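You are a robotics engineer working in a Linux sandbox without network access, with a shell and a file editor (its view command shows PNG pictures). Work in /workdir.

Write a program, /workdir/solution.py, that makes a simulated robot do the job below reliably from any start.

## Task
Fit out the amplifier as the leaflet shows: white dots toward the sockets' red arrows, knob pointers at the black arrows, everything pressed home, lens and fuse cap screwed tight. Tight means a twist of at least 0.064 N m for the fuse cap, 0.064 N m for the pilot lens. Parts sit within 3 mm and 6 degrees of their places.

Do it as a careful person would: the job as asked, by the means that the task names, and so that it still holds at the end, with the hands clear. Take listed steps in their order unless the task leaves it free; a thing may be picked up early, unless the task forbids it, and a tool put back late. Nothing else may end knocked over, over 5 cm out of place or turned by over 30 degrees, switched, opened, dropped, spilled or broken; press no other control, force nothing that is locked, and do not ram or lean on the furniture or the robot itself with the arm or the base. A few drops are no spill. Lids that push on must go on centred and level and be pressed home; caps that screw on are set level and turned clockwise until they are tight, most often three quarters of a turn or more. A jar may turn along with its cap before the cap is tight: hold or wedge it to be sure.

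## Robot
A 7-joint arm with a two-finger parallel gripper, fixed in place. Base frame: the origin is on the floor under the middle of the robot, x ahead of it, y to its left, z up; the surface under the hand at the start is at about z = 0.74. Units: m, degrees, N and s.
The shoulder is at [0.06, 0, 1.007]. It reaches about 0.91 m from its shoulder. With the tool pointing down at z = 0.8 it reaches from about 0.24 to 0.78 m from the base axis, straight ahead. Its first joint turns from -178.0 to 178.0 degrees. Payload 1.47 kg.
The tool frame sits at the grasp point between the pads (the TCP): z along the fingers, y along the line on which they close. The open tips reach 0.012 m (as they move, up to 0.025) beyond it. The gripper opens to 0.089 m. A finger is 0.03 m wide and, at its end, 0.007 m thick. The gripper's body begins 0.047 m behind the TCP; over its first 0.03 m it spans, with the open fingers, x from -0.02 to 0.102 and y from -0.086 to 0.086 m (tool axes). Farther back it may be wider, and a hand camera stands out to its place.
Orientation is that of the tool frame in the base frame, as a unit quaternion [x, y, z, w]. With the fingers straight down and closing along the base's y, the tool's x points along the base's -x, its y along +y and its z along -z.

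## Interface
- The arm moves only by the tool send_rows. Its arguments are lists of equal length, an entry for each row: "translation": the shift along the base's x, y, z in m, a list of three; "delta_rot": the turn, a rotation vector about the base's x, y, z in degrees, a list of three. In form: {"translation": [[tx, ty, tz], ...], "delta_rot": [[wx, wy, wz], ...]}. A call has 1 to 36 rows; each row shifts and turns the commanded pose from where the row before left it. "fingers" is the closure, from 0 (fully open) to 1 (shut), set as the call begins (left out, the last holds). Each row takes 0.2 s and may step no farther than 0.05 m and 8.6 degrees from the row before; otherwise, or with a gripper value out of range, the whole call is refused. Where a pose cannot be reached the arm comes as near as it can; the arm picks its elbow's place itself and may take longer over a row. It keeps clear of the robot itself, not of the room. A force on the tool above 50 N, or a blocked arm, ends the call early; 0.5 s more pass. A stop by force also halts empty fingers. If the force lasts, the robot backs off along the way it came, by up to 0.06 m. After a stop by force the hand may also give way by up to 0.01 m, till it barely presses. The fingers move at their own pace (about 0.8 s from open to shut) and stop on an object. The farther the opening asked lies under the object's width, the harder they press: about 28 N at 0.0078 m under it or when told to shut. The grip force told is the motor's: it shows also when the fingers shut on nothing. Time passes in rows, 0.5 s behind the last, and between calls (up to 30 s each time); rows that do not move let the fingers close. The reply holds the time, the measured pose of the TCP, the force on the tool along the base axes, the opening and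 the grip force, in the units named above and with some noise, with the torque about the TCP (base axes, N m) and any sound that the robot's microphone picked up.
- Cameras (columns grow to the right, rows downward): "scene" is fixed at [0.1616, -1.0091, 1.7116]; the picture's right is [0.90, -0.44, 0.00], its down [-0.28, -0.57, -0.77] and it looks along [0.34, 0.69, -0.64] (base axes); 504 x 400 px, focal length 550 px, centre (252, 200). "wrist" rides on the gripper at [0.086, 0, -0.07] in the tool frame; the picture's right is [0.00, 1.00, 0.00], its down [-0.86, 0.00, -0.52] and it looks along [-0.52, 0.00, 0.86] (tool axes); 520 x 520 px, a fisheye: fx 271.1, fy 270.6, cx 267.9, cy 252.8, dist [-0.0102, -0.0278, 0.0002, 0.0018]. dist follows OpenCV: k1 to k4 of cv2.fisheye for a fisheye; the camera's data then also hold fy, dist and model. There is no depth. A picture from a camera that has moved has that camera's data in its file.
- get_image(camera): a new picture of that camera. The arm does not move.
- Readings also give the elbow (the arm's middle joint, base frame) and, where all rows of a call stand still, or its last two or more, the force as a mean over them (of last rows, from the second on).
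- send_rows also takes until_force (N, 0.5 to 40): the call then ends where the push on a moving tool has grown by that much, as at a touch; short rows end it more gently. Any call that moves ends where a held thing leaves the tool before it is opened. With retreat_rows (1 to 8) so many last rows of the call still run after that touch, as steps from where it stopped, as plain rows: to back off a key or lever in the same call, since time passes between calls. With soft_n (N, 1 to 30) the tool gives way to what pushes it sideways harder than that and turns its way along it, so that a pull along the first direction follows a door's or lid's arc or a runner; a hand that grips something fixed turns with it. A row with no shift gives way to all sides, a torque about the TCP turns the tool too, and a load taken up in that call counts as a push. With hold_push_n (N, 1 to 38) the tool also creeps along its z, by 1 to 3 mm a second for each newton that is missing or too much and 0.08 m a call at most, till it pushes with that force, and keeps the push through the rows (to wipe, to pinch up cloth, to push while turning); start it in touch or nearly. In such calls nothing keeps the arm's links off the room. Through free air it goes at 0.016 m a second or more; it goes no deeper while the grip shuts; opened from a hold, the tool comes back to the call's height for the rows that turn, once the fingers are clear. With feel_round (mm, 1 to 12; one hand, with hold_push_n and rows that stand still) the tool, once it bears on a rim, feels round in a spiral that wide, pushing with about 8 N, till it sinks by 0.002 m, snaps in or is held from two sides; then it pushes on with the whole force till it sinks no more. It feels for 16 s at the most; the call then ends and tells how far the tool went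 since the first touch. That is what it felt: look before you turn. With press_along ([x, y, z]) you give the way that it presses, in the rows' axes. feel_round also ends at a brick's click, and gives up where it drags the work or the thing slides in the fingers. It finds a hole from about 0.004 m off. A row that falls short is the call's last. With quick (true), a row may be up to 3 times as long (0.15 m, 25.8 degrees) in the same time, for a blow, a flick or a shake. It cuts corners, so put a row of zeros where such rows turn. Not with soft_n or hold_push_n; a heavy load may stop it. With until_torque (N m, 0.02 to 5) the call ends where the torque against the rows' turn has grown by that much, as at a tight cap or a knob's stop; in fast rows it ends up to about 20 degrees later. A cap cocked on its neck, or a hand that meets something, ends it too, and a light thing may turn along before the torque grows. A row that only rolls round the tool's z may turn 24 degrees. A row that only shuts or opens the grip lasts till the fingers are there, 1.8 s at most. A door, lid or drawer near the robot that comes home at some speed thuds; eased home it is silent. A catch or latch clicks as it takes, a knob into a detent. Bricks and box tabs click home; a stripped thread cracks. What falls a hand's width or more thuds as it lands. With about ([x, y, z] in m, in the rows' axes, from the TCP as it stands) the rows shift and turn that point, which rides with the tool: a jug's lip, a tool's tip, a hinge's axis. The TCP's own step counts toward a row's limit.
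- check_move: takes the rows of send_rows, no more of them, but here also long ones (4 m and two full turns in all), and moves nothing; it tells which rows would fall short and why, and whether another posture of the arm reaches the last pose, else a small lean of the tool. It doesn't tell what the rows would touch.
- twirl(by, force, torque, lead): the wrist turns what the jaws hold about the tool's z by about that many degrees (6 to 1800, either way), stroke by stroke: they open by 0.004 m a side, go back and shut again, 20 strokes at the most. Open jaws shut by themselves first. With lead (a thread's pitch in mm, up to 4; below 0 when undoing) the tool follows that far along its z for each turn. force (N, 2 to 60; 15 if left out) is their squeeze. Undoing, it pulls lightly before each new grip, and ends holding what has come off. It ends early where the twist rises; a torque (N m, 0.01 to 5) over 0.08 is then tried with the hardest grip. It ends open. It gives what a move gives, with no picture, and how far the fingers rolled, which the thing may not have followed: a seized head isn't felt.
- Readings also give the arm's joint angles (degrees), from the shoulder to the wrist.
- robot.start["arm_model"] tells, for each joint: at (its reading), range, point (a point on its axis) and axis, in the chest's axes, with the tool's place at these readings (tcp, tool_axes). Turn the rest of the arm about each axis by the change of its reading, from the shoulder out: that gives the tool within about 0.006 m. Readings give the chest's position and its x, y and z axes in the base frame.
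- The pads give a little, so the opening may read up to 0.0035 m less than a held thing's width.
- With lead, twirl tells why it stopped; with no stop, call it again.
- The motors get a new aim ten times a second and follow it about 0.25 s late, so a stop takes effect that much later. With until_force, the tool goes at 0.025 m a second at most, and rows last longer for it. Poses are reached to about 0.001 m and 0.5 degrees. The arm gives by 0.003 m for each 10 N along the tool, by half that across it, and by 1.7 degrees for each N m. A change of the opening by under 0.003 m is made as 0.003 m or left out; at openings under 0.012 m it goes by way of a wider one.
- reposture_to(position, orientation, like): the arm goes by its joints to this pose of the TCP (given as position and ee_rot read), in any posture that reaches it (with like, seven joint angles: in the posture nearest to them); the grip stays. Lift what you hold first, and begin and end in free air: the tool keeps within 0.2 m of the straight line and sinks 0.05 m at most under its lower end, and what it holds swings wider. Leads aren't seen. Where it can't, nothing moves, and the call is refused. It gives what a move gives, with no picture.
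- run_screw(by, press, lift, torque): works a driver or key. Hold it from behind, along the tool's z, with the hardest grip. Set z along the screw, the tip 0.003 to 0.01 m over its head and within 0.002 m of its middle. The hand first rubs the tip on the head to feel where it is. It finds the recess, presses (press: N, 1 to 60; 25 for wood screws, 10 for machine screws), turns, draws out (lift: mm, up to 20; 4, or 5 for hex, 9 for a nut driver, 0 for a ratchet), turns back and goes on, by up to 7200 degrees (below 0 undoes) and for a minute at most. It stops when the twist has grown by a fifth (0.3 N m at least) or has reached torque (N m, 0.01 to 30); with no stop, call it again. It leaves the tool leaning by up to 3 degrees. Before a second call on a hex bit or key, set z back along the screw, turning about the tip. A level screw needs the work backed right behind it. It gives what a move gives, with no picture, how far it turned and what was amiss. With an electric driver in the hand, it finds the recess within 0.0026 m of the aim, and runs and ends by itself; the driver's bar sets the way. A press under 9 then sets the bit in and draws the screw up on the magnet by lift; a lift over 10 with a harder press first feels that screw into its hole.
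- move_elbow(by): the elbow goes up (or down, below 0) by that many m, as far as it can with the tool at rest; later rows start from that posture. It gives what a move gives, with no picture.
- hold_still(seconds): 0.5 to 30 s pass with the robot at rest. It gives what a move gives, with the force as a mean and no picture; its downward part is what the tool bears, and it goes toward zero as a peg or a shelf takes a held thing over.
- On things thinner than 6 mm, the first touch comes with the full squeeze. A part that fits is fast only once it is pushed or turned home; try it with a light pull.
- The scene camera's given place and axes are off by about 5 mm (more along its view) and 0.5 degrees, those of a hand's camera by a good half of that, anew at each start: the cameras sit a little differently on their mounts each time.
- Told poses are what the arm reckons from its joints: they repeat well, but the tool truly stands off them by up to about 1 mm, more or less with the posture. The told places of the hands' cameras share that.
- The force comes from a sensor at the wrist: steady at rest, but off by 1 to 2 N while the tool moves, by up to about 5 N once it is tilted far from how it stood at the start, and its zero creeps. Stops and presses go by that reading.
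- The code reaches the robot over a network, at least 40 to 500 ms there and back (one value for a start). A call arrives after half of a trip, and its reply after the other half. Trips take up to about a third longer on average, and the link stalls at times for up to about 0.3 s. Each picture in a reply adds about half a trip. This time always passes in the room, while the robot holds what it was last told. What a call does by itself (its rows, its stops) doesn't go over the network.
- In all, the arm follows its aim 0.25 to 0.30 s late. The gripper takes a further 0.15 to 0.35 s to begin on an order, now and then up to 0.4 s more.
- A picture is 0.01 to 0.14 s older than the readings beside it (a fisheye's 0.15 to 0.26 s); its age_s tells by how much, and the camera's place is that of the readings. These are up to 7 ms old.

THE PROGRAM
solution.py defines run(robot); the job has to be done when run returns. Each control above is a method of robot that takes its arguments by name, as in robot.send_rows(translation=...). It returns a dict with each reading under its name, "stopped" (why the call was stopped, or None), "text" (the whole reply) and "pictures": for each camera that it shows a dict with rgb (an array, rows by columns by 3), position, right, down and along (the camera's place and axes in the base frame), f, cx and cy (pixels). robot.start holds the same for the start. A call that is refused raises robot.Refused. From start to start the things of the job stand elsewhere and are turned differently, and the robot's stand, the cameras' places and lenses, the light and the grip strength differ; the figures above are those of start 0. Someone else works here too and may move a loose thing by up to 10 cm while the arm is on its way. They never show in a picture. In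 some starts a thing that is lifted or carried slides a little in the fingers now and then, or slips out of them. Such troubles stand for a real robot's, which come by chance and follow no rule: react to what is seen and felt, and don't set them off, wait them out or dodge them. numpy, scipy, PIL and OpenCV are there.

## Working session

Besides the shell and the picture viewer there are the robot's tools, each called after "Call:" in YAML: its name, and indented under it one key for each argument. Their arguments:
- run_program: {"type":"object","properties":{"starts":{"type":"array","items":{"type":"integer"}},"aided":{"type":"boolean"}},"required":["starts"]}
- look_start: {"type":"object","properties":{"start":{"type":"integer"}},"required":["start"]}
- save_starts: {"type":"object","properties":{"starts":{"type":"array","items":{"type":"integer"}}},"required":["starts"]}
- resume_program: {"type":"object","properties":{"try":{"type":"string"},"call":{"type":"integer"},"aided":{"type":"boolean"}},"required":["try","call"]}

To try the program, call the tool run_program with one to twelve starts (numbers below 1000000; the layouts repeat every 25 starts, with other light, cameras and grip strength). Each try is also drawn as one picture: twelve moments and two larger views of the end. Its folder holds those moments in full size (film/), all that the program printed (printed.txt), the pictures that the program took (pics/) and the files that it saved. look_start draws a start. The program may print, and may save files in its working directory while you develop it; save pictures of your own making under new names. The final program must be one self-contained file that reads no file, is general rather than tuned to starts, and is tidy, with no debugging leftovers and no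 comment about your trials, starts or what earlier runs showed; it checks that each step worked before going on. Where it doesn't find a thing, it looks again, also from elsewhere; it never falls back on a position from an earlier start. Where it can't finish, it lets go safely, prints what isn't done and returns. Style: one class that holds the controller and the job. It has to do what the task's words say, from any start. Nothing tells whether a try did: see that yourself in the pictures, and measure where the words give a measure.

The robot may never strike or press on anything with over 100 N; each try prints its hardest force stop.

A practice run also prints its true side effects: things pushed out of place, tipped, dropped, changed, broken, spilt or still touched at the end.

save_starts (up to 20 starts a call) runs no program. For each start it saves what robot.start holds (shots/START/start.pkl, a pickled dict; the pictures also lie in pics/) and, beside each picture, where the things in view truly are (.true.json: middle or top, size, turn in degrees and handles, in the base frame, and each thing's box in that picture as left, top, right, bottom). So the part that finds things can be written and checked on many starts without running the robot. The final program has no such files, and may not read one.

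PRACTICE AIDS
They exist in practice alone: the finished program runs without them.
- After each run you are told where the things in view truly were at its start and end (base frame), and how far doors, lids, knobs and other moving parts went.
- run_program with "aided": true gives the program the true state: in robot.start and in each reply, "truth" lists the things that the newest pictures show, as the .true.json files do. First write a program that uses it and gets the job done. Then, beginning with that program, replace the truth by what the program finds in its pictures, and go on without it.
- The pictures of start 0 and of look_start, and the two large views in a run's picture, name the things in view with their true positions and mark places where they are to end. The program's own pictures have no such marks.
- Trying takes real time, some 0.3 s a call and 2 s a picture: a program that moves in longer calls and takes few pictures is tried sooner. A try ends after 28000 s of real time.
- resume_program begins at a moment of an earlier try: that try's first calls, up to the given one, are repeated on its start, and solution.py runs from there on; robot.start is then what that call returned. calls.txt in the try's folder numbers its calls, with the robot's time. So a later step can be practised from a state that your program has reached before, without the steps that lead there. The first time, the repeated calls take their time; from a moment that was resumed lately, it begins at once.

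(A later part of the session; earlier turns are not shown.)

View /workdir/tmp/a.png

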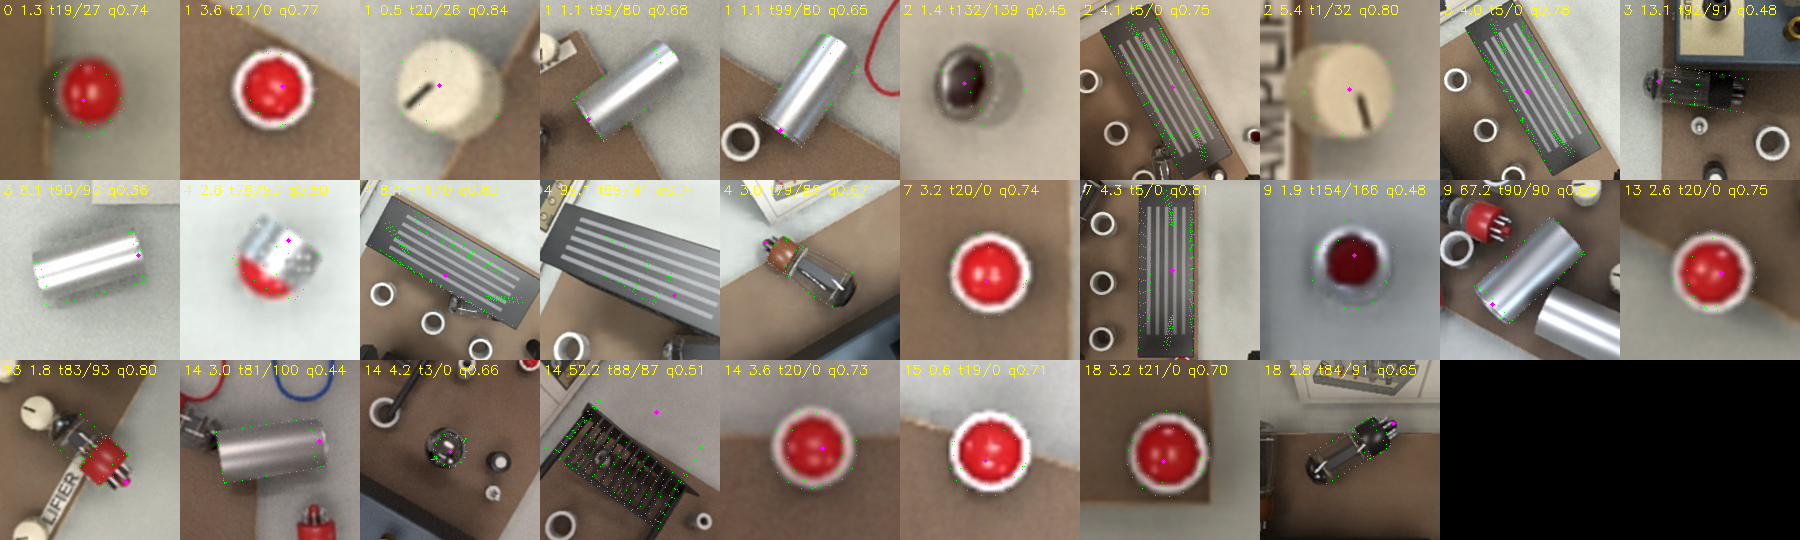

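```bash
cd /workdir && cat build.sh && wc -l src/* && cat src/00_head.py src/10_util.py
```

```text
#!/bin/sh
# build.sh [experiment file]: without one, the clean program
if [ -n "$1" ]; then cat src/[0-8]*.py src/dev.py "$1" > solution.py; else cat src/[0-9]*.py > solution.py; fi
python3 -m py_compile solution.py && wc -l solution.py
   15 src/00_head.py
  242 src/10_util.py
   27 src/20_kit.py
  111 src/22_parts.py
  133 src/30_control.py
  162 src/40_camera.py
  201 src/50_see.py
   90 src/base0.py
   35 src/dev.py
   47 src/vt.py
 1063 total
"""Fits out the valve amplifier kit, step by step as its leaflet shows.

Lengths are in mm and angles in degrees; a pose is a 4 x 4 matrix in the robot's base frame.
The kit's own frame lies under the middle of the chassis, with x to its back and y to its left.
A part's own frame lies at its foot, with z along its axis.
"""
from types import SimpleNamespace

import cv2
import numpy as np
from scipy.optimize import least_squares
from scipy.spatial.transform import Rotation

X, Y, Z = np.eye(3)


# ---------------------------------------------------------------------------------- geometry

def unit(v):
    v = np.asarray(v, float)
    return v / (np.linalg.norm(v, axis=-1, keepdims=True) + 1e-12)


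def pose(p=(0, 0, 0), rot=np.eye(3)):
    p, rot = np.asarray(p, float), np.asarray(rot, float)
    out = np.zeros(np.broadcast_shapes(p.shape[:-1], rot.shape[:-2]) + (4, 4))
    out[..., :3, :3], out[..., :3, 3], out[..., 3, 3] = rot, p, 1
    return out


def turn(axis, degrees=1.0):
    """The pose, or poses, of a turn about an axis through the origin."""
    vector = np.asarray(axis, float) * np.asarray(degrees, float)[..., None]
    rot = Rotation.from_rotvec(vector.reshape(-1, 3), degrees=True).as_matrix()
    return pose(rot=rot.reshape(vector.shape + (3,)))


def along(p, axis, side=X):
    """The pose at p with its z along the axis and its x as near to the side as can be."""
    z = unit(axis)
    y = unit(np.cross(z, np.asarray(side) + 1e-6 * np.array([1, 2, 3])))
    return pose(p, np.stack(np.broadcast_arrays(np.cross(y, z), y, z), -1))


def apply(frame, points):
    points = np.asarray(points, float)
    if points.ndim == 1:
        return frame[..., :3, :3] @ points + frame[..., :3, 3]
    return points @ np.swapaxes(frame[..., :3, :3], -1, -2) + frame[..., None, :3, 3]


def invert(frame):
    rot = np.swapaxes(frame[..., :3, :3], -1, -2)
    return pose(-(rot @ frame[..., :3, 3:])[..., 0], rot)


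def heading(v):
    return np.degrees(np.arctan2(v[..., 1], v[..., 0]))


def level(degrees):
    a = np.radians(degrees)
    return np.stack([np.cos(a), np.sin(a), np.zeros_like(a)], -1)


def lean(v):
    return np.degrees(np.arccos(np.clip(unit(v)[..., 2], -1, 1)))


def wrap(degrees):
    return (degrees + 180) % 360 - 180


def grid(*axes):
    return [a.ravel() for a in np.meshgrid(*[np.asarray(a, float) for a in axes], indexing="ij")]


def box(x0, x1, y0, y1, z0, z1):
    """A solid is a pose and its half sizes: three for a box, radius and half length for a cylinder."""
    return pose(((x0 + x1) / 2, (y0 + y1) / 2, (z0 + z1) / 2)), np.array([x1 - x0, y1 - y0, z1 - z0]) / 2


def cylinder(x, y, radius, z0, z1):
    return pose((x, y, (z0 + z1) / 2)), np.array([radius, (z1 - z0) / 2])


def placed(frame, solids):
    return [(frame @ at, half) for at, half in solids]


def distance(points, solids, limit=30.0):
    """Signed distance of points (..., 3) from the nearest solid, up to the limit."""
    flat = points.reshape(-1, 3).astype(np.float32)
    out = np.full(len(flat), limit, np.float32)
    low, high = flat.min(0), flat.max(0)
    for at, half in solids:
        reach = np.abs(at[:3, :3]) @ (half if len(half) == 3 else half[[0, 0, 1]]) + limit
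        a, b = at[:3, 3] - reach, at[:3, 3] + reach
        if (a > high).any() or (b < low).any():
            continue
        near = np.flatnonzero((flat[:, 2] < b[2]) & (flat[:, 0] > a[0]) & (flat[:, 0] < b[0])
                              & (flat[:, 1] > a[1]) & (flat[:, 1] < b[1]))
        local = ((flat[near] - at[:3, 3]) @ at[:3, :3]).T
        if len(half) == 2:
            local = np.stack([np.hypot(local[0], local[1]), local[2]])
        over = np.abs(local) - half[:, None]
        gap = np.sqrt((np.maximum(over, 0) ** 2).sum(0)) + np.minimum(over.max(0), 0)
        out[near] = np.minimum(out[near], gap)
    return out.reshape(points.shape[:-1])


def clearance(frames, balls, solids, limit=20.0):
    """The least gap between the solids and balls (x, y, z, radius) that ride on each of the frames."""
    gaps = distance(apply(frames, balls[:, :3]), solids, limit + balls[:, 3].max()) - balls[:, 3]
    return np.minimum(gaps.min(-1), limit)


# ---------------------------------------------------------------------------------- the arm

LINKS = np.array([[0, 0, 0], [0, 0, 293], [52.5, 0, 0], [-77.5, 0, 342.5], [0, 0, 0], [-76, 0, 97], [0, 0, 149.8]])
JOINT_LOW = np.array([-170, -110, -170, 29, -168, -90, -168])
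JOINT_HIGH = np.array([170, 112, 170, 175, 168, 160, 168])
HALF_TURN = turn(Z, 180)


def forward(shoulder, joints):
    """The tool's pose and the places of the seven joints."""
    frame, places = pose(shoulder), []
    for i, link in enumerate(LINKS):
        frame = frame @ turn(Y if i % 2 else Z, joints[..., i])
        places.append(frame[..., :3, 3])
        frame = frame @ pose(link)
    return frame @ HALF_TURN, np.stack(places, -2)


def arm_plane(shoulder, tools, roll):
    """For given angles of the last joint: the first, second and fourth joint and the wrist's axis."""
    c, s = np.cos(roll)[..., None], np.sin(roll)[..., None]
    x, y, z, p = (tools[..., :3, i] for i in range(4))
    wrist = p - shoulder - (LINKS[5, 2] + LINKS[6, 2]) * z - LINKS[5, 0] * (s * y - c * x)
    upper, fore = 1j * LINKS[2, 0] + LINKS[1, 2], 1j * LINKS[3, 0] + LINKS[3, 2]
    goal = 1j * np.hypot(wrist[..., 0], wrist[..., 1]) + wrist[..., 2]
    bend = (abs(goal) ** 2 - abs(upper) ** 2 - abs(fore) ** 2) / (2 * abs(upper) * abs(fore))
    elbow = np.arccos(np.clip(bend, -1, 1)) + np.angle(upper / fore)
    pitch = np.angle(goal / (upper + fore * np.exp(1j * elbow)))
    swing = np.arctan2(wrist[..., 1], wrist[..., 0])
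    axis = -s * x - c * y
    ahead = axis[..., 0] * np.cos(swing) + axis[..., 1] * np.sin(swing)
    return swing, pitch, elbow, axis, ahead * np.sin(pitch + elbow) + axis[..., 2] * np.cos(pitch + elbow)


def inverse(shoulder, tools):
    """All postures with the elbow up that reach the tool poses, and the pose that each belongs to."""
    rolls = np.radians(np.linspace(JOINT_LOW[6], JOINT_HIGH[6], 29))
    skew = arm_plane(shoulder, tools[:, None], rolls)[4]
    which, step = np.nonzero(skew[:, :-1] * skew[:, 1:] <= 0)
    tools, low, high, sign = tools[which], rolls[step], rolls[step + 1], np.sign(skew[which, step])
    for _ in range(12):
        roll = (low + high) / 2
        swing, pitch, elbow, axis, skew = arm_plane(shoulder, tools, roll)
        low, high = np.where(skew * sign > 0, roll, low), np.where(skew * sign > 0, high, roll)
    fore = (turn(Z, np.degrees(swing)) @ turn(Y, np.degrees(pitch + elbow)))[:, :3, :3]
    axis, z = np.einsum("nij,ni->nj", fore, axis), np.einsum("nij,ni->nj", fore, tools[:, :3, 2])
    twist = np.arctan2(-axis[:, 0], axis[:, 1])
    nod = np.arctan2(z[:, 0] * np.cos(twist) + z[:, 1] * np.sin(twist), z[:, 2])
    joints = np.degrees(np.stack([swing, pitch, 0 * swing, elbow, twist, nod, roll], -1))
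    good = ((joints > JOINT_LOW) & (joints < JOINT_HIGH)).all(1) & (np.abs(joints[:, 5]) > 14)
    return joints[good], which[good]


def arm_balls(places):
    """Centres and radii of balls that cover the arm from its elbow to its flange."""
    fore = [places[..., 3, :] + t * (places[..., 5, :] - places[..., 3, :]) for t in np.linspace(0, 1, 6)]
    wrist = [places[..., 5, :] + t * (places[..., 6, :] - places[..., 5, :]) for t in (0.3, 0.6)]
    return np.stack(fore + wrist, -2), np.array([85, 90, 85, 80, 80, 80, 75, 60])


def fingertips(opening):
    """How far the tips reach beyond the grasp point."""
    return np.sqrt(55 ** 2 - (opening / 2 - 9) ** 2) - 30.3


def hand_balls(opening):
    """Balls (x, y, z, radius) in the tool frame that cover the fingers, the gripper and the camera."""
    inner, tip = opening / 2, fingertips(opening)
    finger = [(x, inner + 3.5, tip - back, 3.5) for x in (-12, -4, 4, 12) for back in (3, 10, 16)]
    finger += [(x, inner + 5.5, tip - back, 5.5) for x in (-10, 0, 10) for back in (24, 33)]
    finger += [(x, inner + out, tip - back, 9) for x in (-8, 8) for out, back in ((10, 44), (18, 53), (26, 61))]
    finger += [(0, 36 + 0.75 * inner, tip - 78, 15), (0, 38 + 0.4 * inner, -88, 16)]
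    body = [(0, y, z, r) for y in (-28, 0, 28) for z, r in ((-68, 23), (-95, 28))]
    body += [(0, y, -122, 36) for y in (-12, 12)] + [(0, 0, -150, 43), (0, 0, -178, 56), (-38, 0, -103, 22)]
    body += [(92, 0, -82, 22), (68, 0, -105, 12), (52, 0, -120, 12)]
    return np.array(finger + [(x, -y, z, r) for x, y, z, r in finger] + body)


# ---------------------------------------------------------------------------------- pictures

def project(view, points):
    """Pixel columns and rows of points in a view."""
    local = (points - view.pose[:3, 3]) @ view.pose[:3, :3]
    x, y, z = local[..., 0], local[..., 1], local[..., 2]
    if view.dist is None:
        scale = 1 / np.maximum(z, 1e-3)
    else:
        r = np.hypot(x, y) + 1e-9
        t = np.minimum(np.arctan2(r, z), 1.6)
        k, t2 = view.dist, t * t
        scale = t * (1 + t2 * (k[0] + t2 * (k[1] + t2 * (k[2] + t2 * k[3])))) / r
    return np.stack([view.fx * x * scale + view.cx, view.fy * y * scale + view.cy], -1)


def sample(image, pixels):
    """An image's values at pixels (..., 2); zero outside of it."""
    count = pixels.size // 2
    flat = np.zeros((-(-count // 1024) * 1024, 2), np.float32)
    flat[:count] = pixels.reshape(-1, 2)
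    values = cv2.remap(image, flat.reshape(-1, 1024, 2), None, cv2.INTER_LINEAR)
    return values.reshape(len(flat), -1)[:count].reshape(pixels.shape[:-1] + image.shape[2:])


def plan_view(frame, half_x, half_y, step):
    """A raster of points in a frame's x-y plane, with rows along x and columns along y."""
    x, y = np.meshgrid(np.arange(-half_x, half_x + 1e-6, step), np.arange(-half_y, half_y + 1e-6, step), indexing="ij")
    return apply(frame, np.stack([x, y, 0 * x], -1))


def pixel_rays(view, step):
    """The directions in which every step-th pixel of a view looks."""
    rows, columns = np.mgrid[:view.rgb.shape[0]:step, :view.rgb.shape[1]:step] + (step - 1) / 2
    x, y = (columns - view.cx) / view.fx, (rows - view.cy) / view.fy
    r = np.hypot(x, y) + 1e-9
    t = np.arctan(r) if view.dist is None else r
    for _ in range(0 if view.dist is None else 5):
        t = r / (1 + np.polyval([*view.dist[::-1], 0], t * t))
    return np.stack([x / r * np.sin(t), y / r * np.sin(t), np.cos(t)], -1) @ view.pose[:3, :3].T


def cast(origin, rays, solids):
    """How far each ray goes till it meets a solid, and which one that is."""
    flat = rays.reshape(-1, 3).astype(np.float32)
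    depth, which = np.full(len(flat), 5000, np.float32), np.full(len(flat), -1)
    for index, (at, half) in enumerate(solids):
        offset, size = at[:3, 3] - origin, np.linalg.norm(half)
        span = np.linalg.norm(offset)
        near = np.flatnonzero(flat @ offset >= (np.sqrt(span ** 2 - size ** 2) if span > size else -span))
        o, d = -offset @ at[:3, :3], flat[near] @ at[:3, :3] + 1e-9
        faces = 3 if len(half) == 3 else 1
        walls = [(side * half[-faces:] - o[-faces:]) / d[:, -faces:] for side in (-1, 1)]
        enter, leave = np.minimum(*walls).max(1), np.maximum(*walls).min(1)
        if len(half) == 2:
            a, b = (d[:, :2] ** 2).sum(1), d[:, :2] @ o[:2]
            root = np.sqrt(np.maximum(b * b - a * (o[:2] @ o[:2] - half[0] ** 2), 0))
            enter, leave = np.maximum(enter, (-b - root) / a), np.minimum(leave, (root - b) / a)
        hit = (enter < leave) & (enter > 0) & (enter < depth[near])
        depth[near[hit]], which[near[hit]] = enter[hit], index
    return depth.reshape(rays.shape[:-1]), which.reshape(rays.shape[:-1])
```

```bash
cd /workdir && cat src/20_kit.py src/22_parts.py src/30_control.py
```

```text
# ---------------------------------------------------------------------------------- the kit

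TABLE, BOARD, PLATE, SOCKET_TOP = 740.0, 748.0, 803.0, 817.5
PANEL = (-90.05, -44.2, -153.0, 153.0)
SOCKETS = [(62, -32), (62, 32), (-8, 125), (-8, 62), (-8, -46), (-8, -100)]
BUSHES = [(-8, -11), (-8, -135)]
SHAFTS = [(-64, 120), (-64, 65), (-64, 10)]
LAMP, HOLDER = (-64, -50), (-64, -118)
RINGS = [(60, 225), (60, 300), (135, 225), (-10, -225), (60, -225), (135, -225)]
POSTS = [(13, -305), (137, -305)]
FUSE_STAND = (-75, -210)

GROUND = [box(-1500, 1500, -1500, 1500, 600, TABLE), box(-110, 190, -350, 350, 700, BOARD)]
HOLDERS = ([cylinder(x, y, 14.5, BOARD, 761) for x, y in RINGS] + [cylinder(x, y, 7.5, BOARD, 774) for x, y in POSTS]
           + [cylinder(*FUSE_STAND, 7.5, BOARD, 760)])
CHASSIS = [box(-95, 95, -160, 160, BOARD, PLATE),
           box(50, 76, 75, 147, PLATE, 870), box(50, 76, -147, -75, PLATE, 870),
           box(37, 89, 83, 139, PLATE, 862), box(37, 89, -139, -83, PLATE, 862)]
FITTINGS = ([cylinder(x, y, 17.3, PLATE, SOCKET_TOP) for x, y in SOCKETS]
            + [cylinder(x, y, 7.5, PLATE, 817) for x, y in BUSHES] + [cylinder(x, y, 3.2, PLATE, 820) for x, y in SHAFTS]
            + [cylinder(*LAMP, 6.5, PLATE, 818), cylinder(*HOLDER, 6.5, PLATE, 823)])
LEAFLET = [(pose((321, -267, 867)) @ turn(Y, 35.8), np.array([10, 229, 165])), box(300, 412, -496, -38, TABLE, 850)]
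SHIRT = [cylinder(320, 130, 92, TABLE, 812), cylinder(245, 160, 44, TABLE, 775), cylinder(320, 55, 46, TABLE, 790)]
SURROUNDINGS = LEAFLET + SHIRT + [box(-115, 85, 518, 950, TABLE, 1005), box(110, 360, 570, 950, TABLE, 830)]
TABLE_TOP = (-365, 425, -605, 900)


# Colours as seen against a neutral table: mean and spread of log brightness, log red/green and log blue/green.
COLOURS = {
    "table": [(0.00, 0.00, 0.00, 0.08, 0.014, 0.016), (-0.25, 0.005, -0.015, 0.20, 0.018, 0.022)],
    "board": [(-0.58, 0.18, -0.15, 0.13, 0.02, 0.025), (-0.95, 0.19, -0.16, 0.27, 0.028, 0.038)],
    "plate": [(-0.66, -0.10, 0.12, 0.30, 0.03, 0.03), (-1.45, 0.04, -0.02, 0.25, 0.06, 0.06)],
    "gold": [(0.07, 0.06, -0.15, 0.20, 0.025, 0.04), (0.25, 0.01, -0.07, 0.10, 0.025, 0.06)],
    "white": [(0.12, 0.01, 0.01, 0.14, 0.02, 0.025), (-0.40, 0.04, -0.02, 0.35, 0.035, 0.04)],
    "red": [(-0.90, 1.20, 0.01, 0.22, 0.25, 0.06), (-0.50, 0.72, 0.02, 0.22, 0.24, 0.05)],
    "wine": [(-1.67, 1.30, 0.12, 0.30, 0.35, 0.08), (-1.40, 0.35, 0.03, 0.45, 0.20, 0.07)],
    "rust": [(-1.00, 0.49, -0.37, 0.27, 0.07, 0.08), (-0.67, 0.34, -0.18, 0.23, 0.07, 0.07)],
    "blue": [(-0.82, -0.34, 0.36, 0.55, 0.14, 0.09), (-0.93, -0.59, 0.51, 0.35, 0.10, 0.06)],
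    "black": [(-1.10, 0.02, 0.015, 0.33, 0.028, 0.032), (-1.50, 0.08, -0.045, 0.33, 0.045, 0.05)],
    "grey": [(-0.68, 0.01, 0.02, 0.30, 0.025, 0.03), (-1.08, 0.08, -0.05, 0.27, 0.045, 0.045)],
    "metal": [(0.00, 0.00, 0.03, 0.28, 0.02, 0.028), (-0.48, 0.05, -0.02, 0.20, 0.045, 0.045)],
    "chrome": [(-0.22, 0.01, 0.01, 0.28, 0.03, 0.03), (-0.80, 0.15, -0.09, 0.28, 0.06, 0.08)],
    "cream": [(0.12, 0.04, -0.07, 0.10, 0.015, 0.025), (-0.20, 0.06, -0.10, 0.22, 0.022, 0.03)],
}
MATERIALS = ["red", "rust", "blue", "wine", "black", "grey", "metal", "chrome", "cream", "white", "any"]
EDGE = 4.0
LABEL = box(-108, -93, 238, 344, BOARD, BOARD + 0.3)


def round_kind(name, count, key, bands, outline):
    """A part that is round about its axis.

    A band (z0, r0, z1, r1, material) is a strip of its coloured surface, listed from the foot's middle outward
    and up; the outline's corners (z, r) give its silhouette and, as cylinders, the room that it takes.
    """
    height, radius = outline[-1][0], max(r for _, r in outline)
    pitch, spots, edges = radius / 3.6, [], []
    for z0, r0, z1, r1, material in bands:
        length = np.hypot(z1 - z0, r1 - r0)
        rows = max(1, round(length / pitch))
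        for t in (np.arange(rows) + 0.5) / rows:
            z, r = z0 + t * (z1 - z0), r0 + t * (r1 - r0)
            count_round = 2 * max(2, round(np.pi * r / pitch))
            for out in level((np.arange(count_round) + 0.5) * 360 / count_round):
                normal = ((z1 - z0) * out - (r1 - r0) * Z) / length
                if out[0] > 0 or r0 != r1:
                    area = 2 * np.pi * r * length / rows / count_round
                    spots.append((*(r * out + z * Z), *normal, area, MATERIALS.index(material)))
    for (z0, r0), (z1, r1) in zip(outline, outline[1:]):
        length = np.hypot(z1 - z0, r1 - r0)
        if z1 - z0 > 0.9 * length > 0 and r0 > 10:
            rows = max(1, round(length / 6))
            edges += [(0, side * (r0 + t * (r1 - r0)), z0 + t * (z1 - z0), 0, side * (r1 - r0) / length, 1,
                       1, 0, 0, 1, 0, 0, length / rows) for t in (np.arange(rows) + 0.5) / rows for side in (-1, 1)]
    for z0, r0, z1, r1, _ in bands:
        if r0 == r1 > 10:
            edges += [(*(r0 * out + z * Z), *np.cross(Z, out), *out, 0, 0, end, np.pi * r0 / 8)
                      for z, end in ((z0, -1), (z1, 1)) for out in level(np.arange(11.0, 360, 22.5))]
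    solids = [cylinder(0, 0, max(r0, r1), z0, z1) for (z0, r0), (z1, r1) in zip(outline, outline[1:]) if z1 > z0]
    stations = [(z0 + t * (z1 - z0), r0 + t * (r1 - r0)) for (z0, r0), (z1, r1) in zip(outline, outline[1:])
                if z1 > z0 for t in np.linspace(0, 1, 2 + int((z1 - z0) / 14))]
    skin = np.array([r * out + z * Z for z, r in stations for out in level(np.arange(0.0, 360, 45))])
    return SimpleNamespace(name=name, count=count, key=key, round=True, height=height, radius=radius, outline=outline,
                           spots=np.array(spots), edges=np.array(edges), solids=solids, skin=skin)


def valve_kind(name, count, colour, base, glass, anode):
    (shoulder, radius), (top, crown) = glass[-2:]
    bands = [(4, 9, base[0] - 1, 9, "any"), (base[0], 10, base[0], 15.3, colour), (base[0], 15.3, base[1], 15.3, colour),
             (anode[0], 6, anode[1], 6, "grey"), (shoulder, radius - 1, top - 2, crown + 1, "grey"), (top - 2, crown + 1, top, 0, "grey")]
    return round_kind(name, count, colour, bands, [(0, 4), (3, 4), (3, 10), (base[0], 10), (base[0], 15.3), (base[1], 15.3)] + glass)


def guard_kind():
    def rod(a, b, width, material="black"):
        length = np.linalg.norm(np.subtract(b, a))
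        rows = round(length / 9)
        return [(*(a + t * np.subtract(b, a)), 0, 0, 0, width * length / rows, MATERIALS.index(material))
                for t in (np.arange(rows) + 0.5) / rows]

    spots, edges = [], []
    for side in (-1, 1):
        for dx, dy in ((2.6, 0), (-2.6, 0), (0, 2.6), (0, -2.6)):
            spots += rod((62 * side + dx, dy, 0), (62 * side + dx, dy, 99), 4)
        spots += rod((-52, 21 * side, 52), (52, 21 * side, 52), 4) + rod((-67, 21 * side, 100), (67, 21 * side, 100), 4)
        for x in range(-50, 51, 10):
            spots += rod((x, 21 * side, 54), (x, 21 * side, 99), 1.5)
        edges += [(x, 22 * side, 101, 1, 0, 0, 0, 0, 1, 0, side, 0, 8) for x in range(-64, 65, 8)]
        edges += [(68 * side, y, 101, 0, 1, 0, 0, 0, 1, side, 0, 0, 6) for y in range(-18, 19, 6)]
    spots += [(x, y, 101, 0, 0, 1, 100, MATERIALS.index("grey")) for x in range(-63, 64, 9) for y in (-17, -6, 6, 17)]
    solids = [cylinder(x, 0, 4, 0, 99) for x in (-62, 62)] + [box(-68, 68, -22, 22, 98, 101), box(-52, 52, -22, 22, 50, 99)]
    skin = [(x, 0, z) for x in (-62, 62) for z in range(0, 99, 11)] + [
        (x, y, z) for y in (-22, 22) for z, end in ((50, 52), (67, 52), (84, 52), (101, 68)) for x in np.linspace(-end, end, 9)]
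    return SimpleNamespace(name="guard", count=1, key="black", round=False, height=101, radius=70,
                           spots=np.array(spots), edges=np.array(edges), solids=solids, skin=np.array(skin, float))


GUARD = guard_kind()
RECTIFIER = valve_kind("rectifier", 1, "rust", (12, 32), [(32, 15), (50, 18.5), (82, 18.5), (88, 17.5), (99, 8)], (40, 81))
PREAMP = valve_kind("preamp valve", 2, "red", (13, 33.5), [(33.5, 14), (60, 14), (70, 7)], (41, 52))
POWER = valve_kind("power valve", 2, "black", (13, 33.5), [(33.5, 14.8), (80, 14.6), (90, 7)], (41, 73))
CAPACITOR = round_kind("capacitor", 1, "blue", [
    (4, 9, 12, 9, "any"), (13, 10, 13, 15.3, "black"), (13, 15.3, 24.5, 15.3, "black"), (24.5, 16.4, 80, 16.4, "blue"),
    (80, 16.4, 80, 13, "blue"), (80, 13, 80, 0, "metal")],
    [(0, 4), (3, 4), (3, 10), (13, 10), (13, 15.3), (24.5, 15.3), (24.5, 16.4), (80, 16.4)])
SHIELD = round_kind("shield", 2, "metal", [
    (0, 0, 0, 18, "grey"), (0, 19.5, 77, 19.5, "metal"), (78, 19, 78, 5, "metal"), (78, 4, 78, 0, "black")], [(0, 19.5), (78, 19.5)])
KNOB = round_kind("knob", 3, "cream", [
    (0, 0, 0, 11.6, "cream"), (0, 11.6, 17, 11.6, "cream"), (17, 11.6, 17, 0, "cream")], [(0, 11.6), (17, 11.6)])
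CAP = round_kind("fuse cap", 1, "black", [
    (0, 0, 0, 10.4, "black"), (0, 10.4, 23, 10.4, "black"), (24, 10.4, 24, 5.5, "black"), (24, 5, 24, 0, "white")],
    [(0, 10.4), (24, 10.4)])
LENS = round_kind("lens", 1, "red", [
    (0, 0, 0, 7, "wine"), (0, 7.5, 0, 10.4, "metal"), (0, 10.4, 12, 10.4, "chrome"), (12, 10.4, 12, 8.6, "metal"),
    (12, 8.6, 17, 6, "red"), (17, 6, 19, 0, "red")], [(0, 10.4), (12, 10.4), (12, 8.6), (17, 6), (19, 2)])
KINDS = [GUARD, CAPACITOR, PREAMP, RECTIFIER, SHIELD, KNOB, POWER, CAP, LENS]


class Trouble(Exception):
    """A step didn't go as planned."""


class AmplifierJob:
    """The controller and the job."""

    def __init__(self, robot):
        self.robot = robot
        self.reading = robot.start
        self.shoulder = 1000 * np.array(robot.start["chest position"]) + [60, 0, 0]
        self.aim = self.tool()
        self.opening = 1000 * robot.start["grip_width"]
        self.mount = invert(self.tool()) @ self.camera_pose(robot.start["pictures"]["wrist"])
        self.eye = np.eye(4)
        self.bench = self.amp = None
        self.parts = []
        self.white = np.full(3, 180.0)
        self.load = np.zeros((0, 4))

    # ------------------------------------------------------------------------------ readings and moves

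    def tool(self):
        return pose(1000 * np.array(self.reading["position"]), Rotation.from_quat(self.reading["ee_rot"]).as_matrix())

    def joints(self):
        return np.array(self.reading["joint angles"], float)

    def width(self):
        return 1000 * self.reading["grip_width"]

    def rest(self, seconds=0.5):
        self.reading = self.robot.hold_still(seconds=seconds)
        return np.array(self.reading["force"])

    def move(self, goal, step=20.0, turn_step=6.0, still=0, **options):
        """Goes straight to the goal; tells whether the call was stopped on the way."""
        shift = (goal - self.aim)[:3, 3]
        rotation = Rotation.from_matrix(goal[:3, :3] @ self.aim[:3, :3].T).as_rotvec(degrees=True)
        count = int(np.clip(np.ceil(max(np.linalg.norm(shift) / step, np.linalg.norm(rotation) / turn_step)), 1, 36 - still))
        idle = [[0.0, 0.0, 0.0]] * still
        self.reading = self.robot.send_rows(translation=[(shift / count / 1000).tolist()] * count + idle,
                                            delta_rot=[(rotation / count).tolist()] * count + idle, **options)
        stopped = bool(self.reading["stopped"])
        self.aim = self.tool() if stopped or "hold_push_n" in options or "soft_n" in options else goal
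        return stopped

    def shift(self, by, **options):
        return self.move(pose(by) @ self.aim, **options)

    def grip(self, opening):
        opening = float(np.clip(opening, 0, 89))
        self.move(self.aim, fingers=1 - opening / 89)
        self.opening = max(opening, min(self.width(), 89))

    # ------------------------------------------------------------------------------ planning

    def solids(self, without=()):
        """Everything that the arm could hit."""
        out = placed(self.bench, GROUND + HOLDERS + SURROUNDINGS) + placed(self.amp, CHASSIS + FITTINGS)
        for part in self.parts:
            if part.at is not None and not any(part is other for other in without):
                out += placed(part.at, part.kind.solids)
        return out

    def arm_gap(self, joints, solids, limit=20.0):
        centres, radii = arm_balls(forward(self.shoulder, joints)[1])
        return np.minimum((distance(centres, solids, limit + radii.max()) - radii).min(-1), limit)

    def postures(self, tools, solids):
        """For each tool pose the handiest posture that keeps the arm clear, and how unhandy it is."""
        joints, which = inverse(self.shoulder, tools)
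        best, effort = np.zeros((len(tools), 7)), np.full(len(tools), np.inf)
        if len(joints):
            slack = np.minimum(joints - JOINT_LOW, JOINT_HIGH - joints)
            cost = (np.abs(joints - self.joints()).max(1) / 300 + np.abs(joints[:, 4]) / 150
                    + np.maximum(1 - slack / 15, 0).sum(1) + np.maximum(1 - np.abs(joints[:, 5]) / 35, 0) * 2)
            cost[self.arm_gap(joints, solids) < 3] = np.inf
            order = np.argsort(-cost)
            best[which[order]], effort[which[order]] = joints[order], cost[order]
        return best, effort

    def path_gap(self, start, end, solids):
        steps = np.linspace(start, end, int(np.abs(end - start).max() / 1.5) + 3)
        balls = np.vstack([hand_balls(self.opening), self.load])
        return np.minimum(clearance(forward(self.shoulder, steps)[0], balls, solids), self.arm_gap(steps, solids))

    def route(self, goal, solids):
        """Postures that lead to the goal clear of the solids, low ones before high ones."""
        start, best = self.joints(), (-np.inf, None)
        needed = min(12.0, *(self.path_gap(end, end, solids)[0] - 0.5 for end in (start, goal)))
        rise = np.eye(7)[1]
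        for first, last in sorted(zip(*grid(*[(0, 5, 10, 16, 24, 36)] * 2)), key=lambda p: max(p) + 0.3 * sum(p)):
            stops = [start - first * rise] * bool(first) + [goal - last * rise] * bool(last) + [goal]
            gaps = np.concatenate([self.path_gap(a, b, solids) for a, b in zip([start] + stops, stops)])
            wanted = np.minimum(12.0, needed + np.minimum(np.arange(len(gaps)), np.arange(len(gaps))[::-1]))
            margin = (gaps - wanted).min()
            if margin >= 0:
                return stops
            if margin > best[0] and gaps.min() > min(needed, 2.0):
                best = margin, stops
        if best[1] is None:
            raise Trouble("no clear way for the arm")
        return best[1]

    def swing(self, goal, depth=0):
        """One move by the joints, in halves where it would stray from the straight line."""
        start = self.joints()
        path = forward(self.shoulder, np.linspace(start, goal, 15))[0]
        points = path[:, :3, 3]
        direct = (np.linalg.norm(points - np.linspace(points[0], points[-1], 15), axis=1).max() < 120
                  and points[:, 2].min() > points[[0, -1], 2].min() - 30)
        if direct or depth > 2:
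            try:
                self.reading = self.robot.reposture_to(
                    position=(points[-1] / 1000).tolist(), like=goal.tolist(),
                    orientation=Rotation.from_matrix(path[-1, :3, :3]).as_quat().tolist())
            except self.robot.Refused as refusal:
                if depth > 2:
                    raise Trouble(f"the arm refused a move: {refusal}")
            else:
                self.aim = self.tool() if self.reading["stopped"] else path[-1]
                if self.reading["stopped"]:
                    raise Trouble(f"a move was stopped: {self.reading['stopped']}")
                return
        self.swing((start + goal) / 2, depth + 1)
        self.swing(goal, depth + 1)

    def travel(self, goal, solids):
        for stop in self.route(goal, solids):
            self.swing(stop)
```

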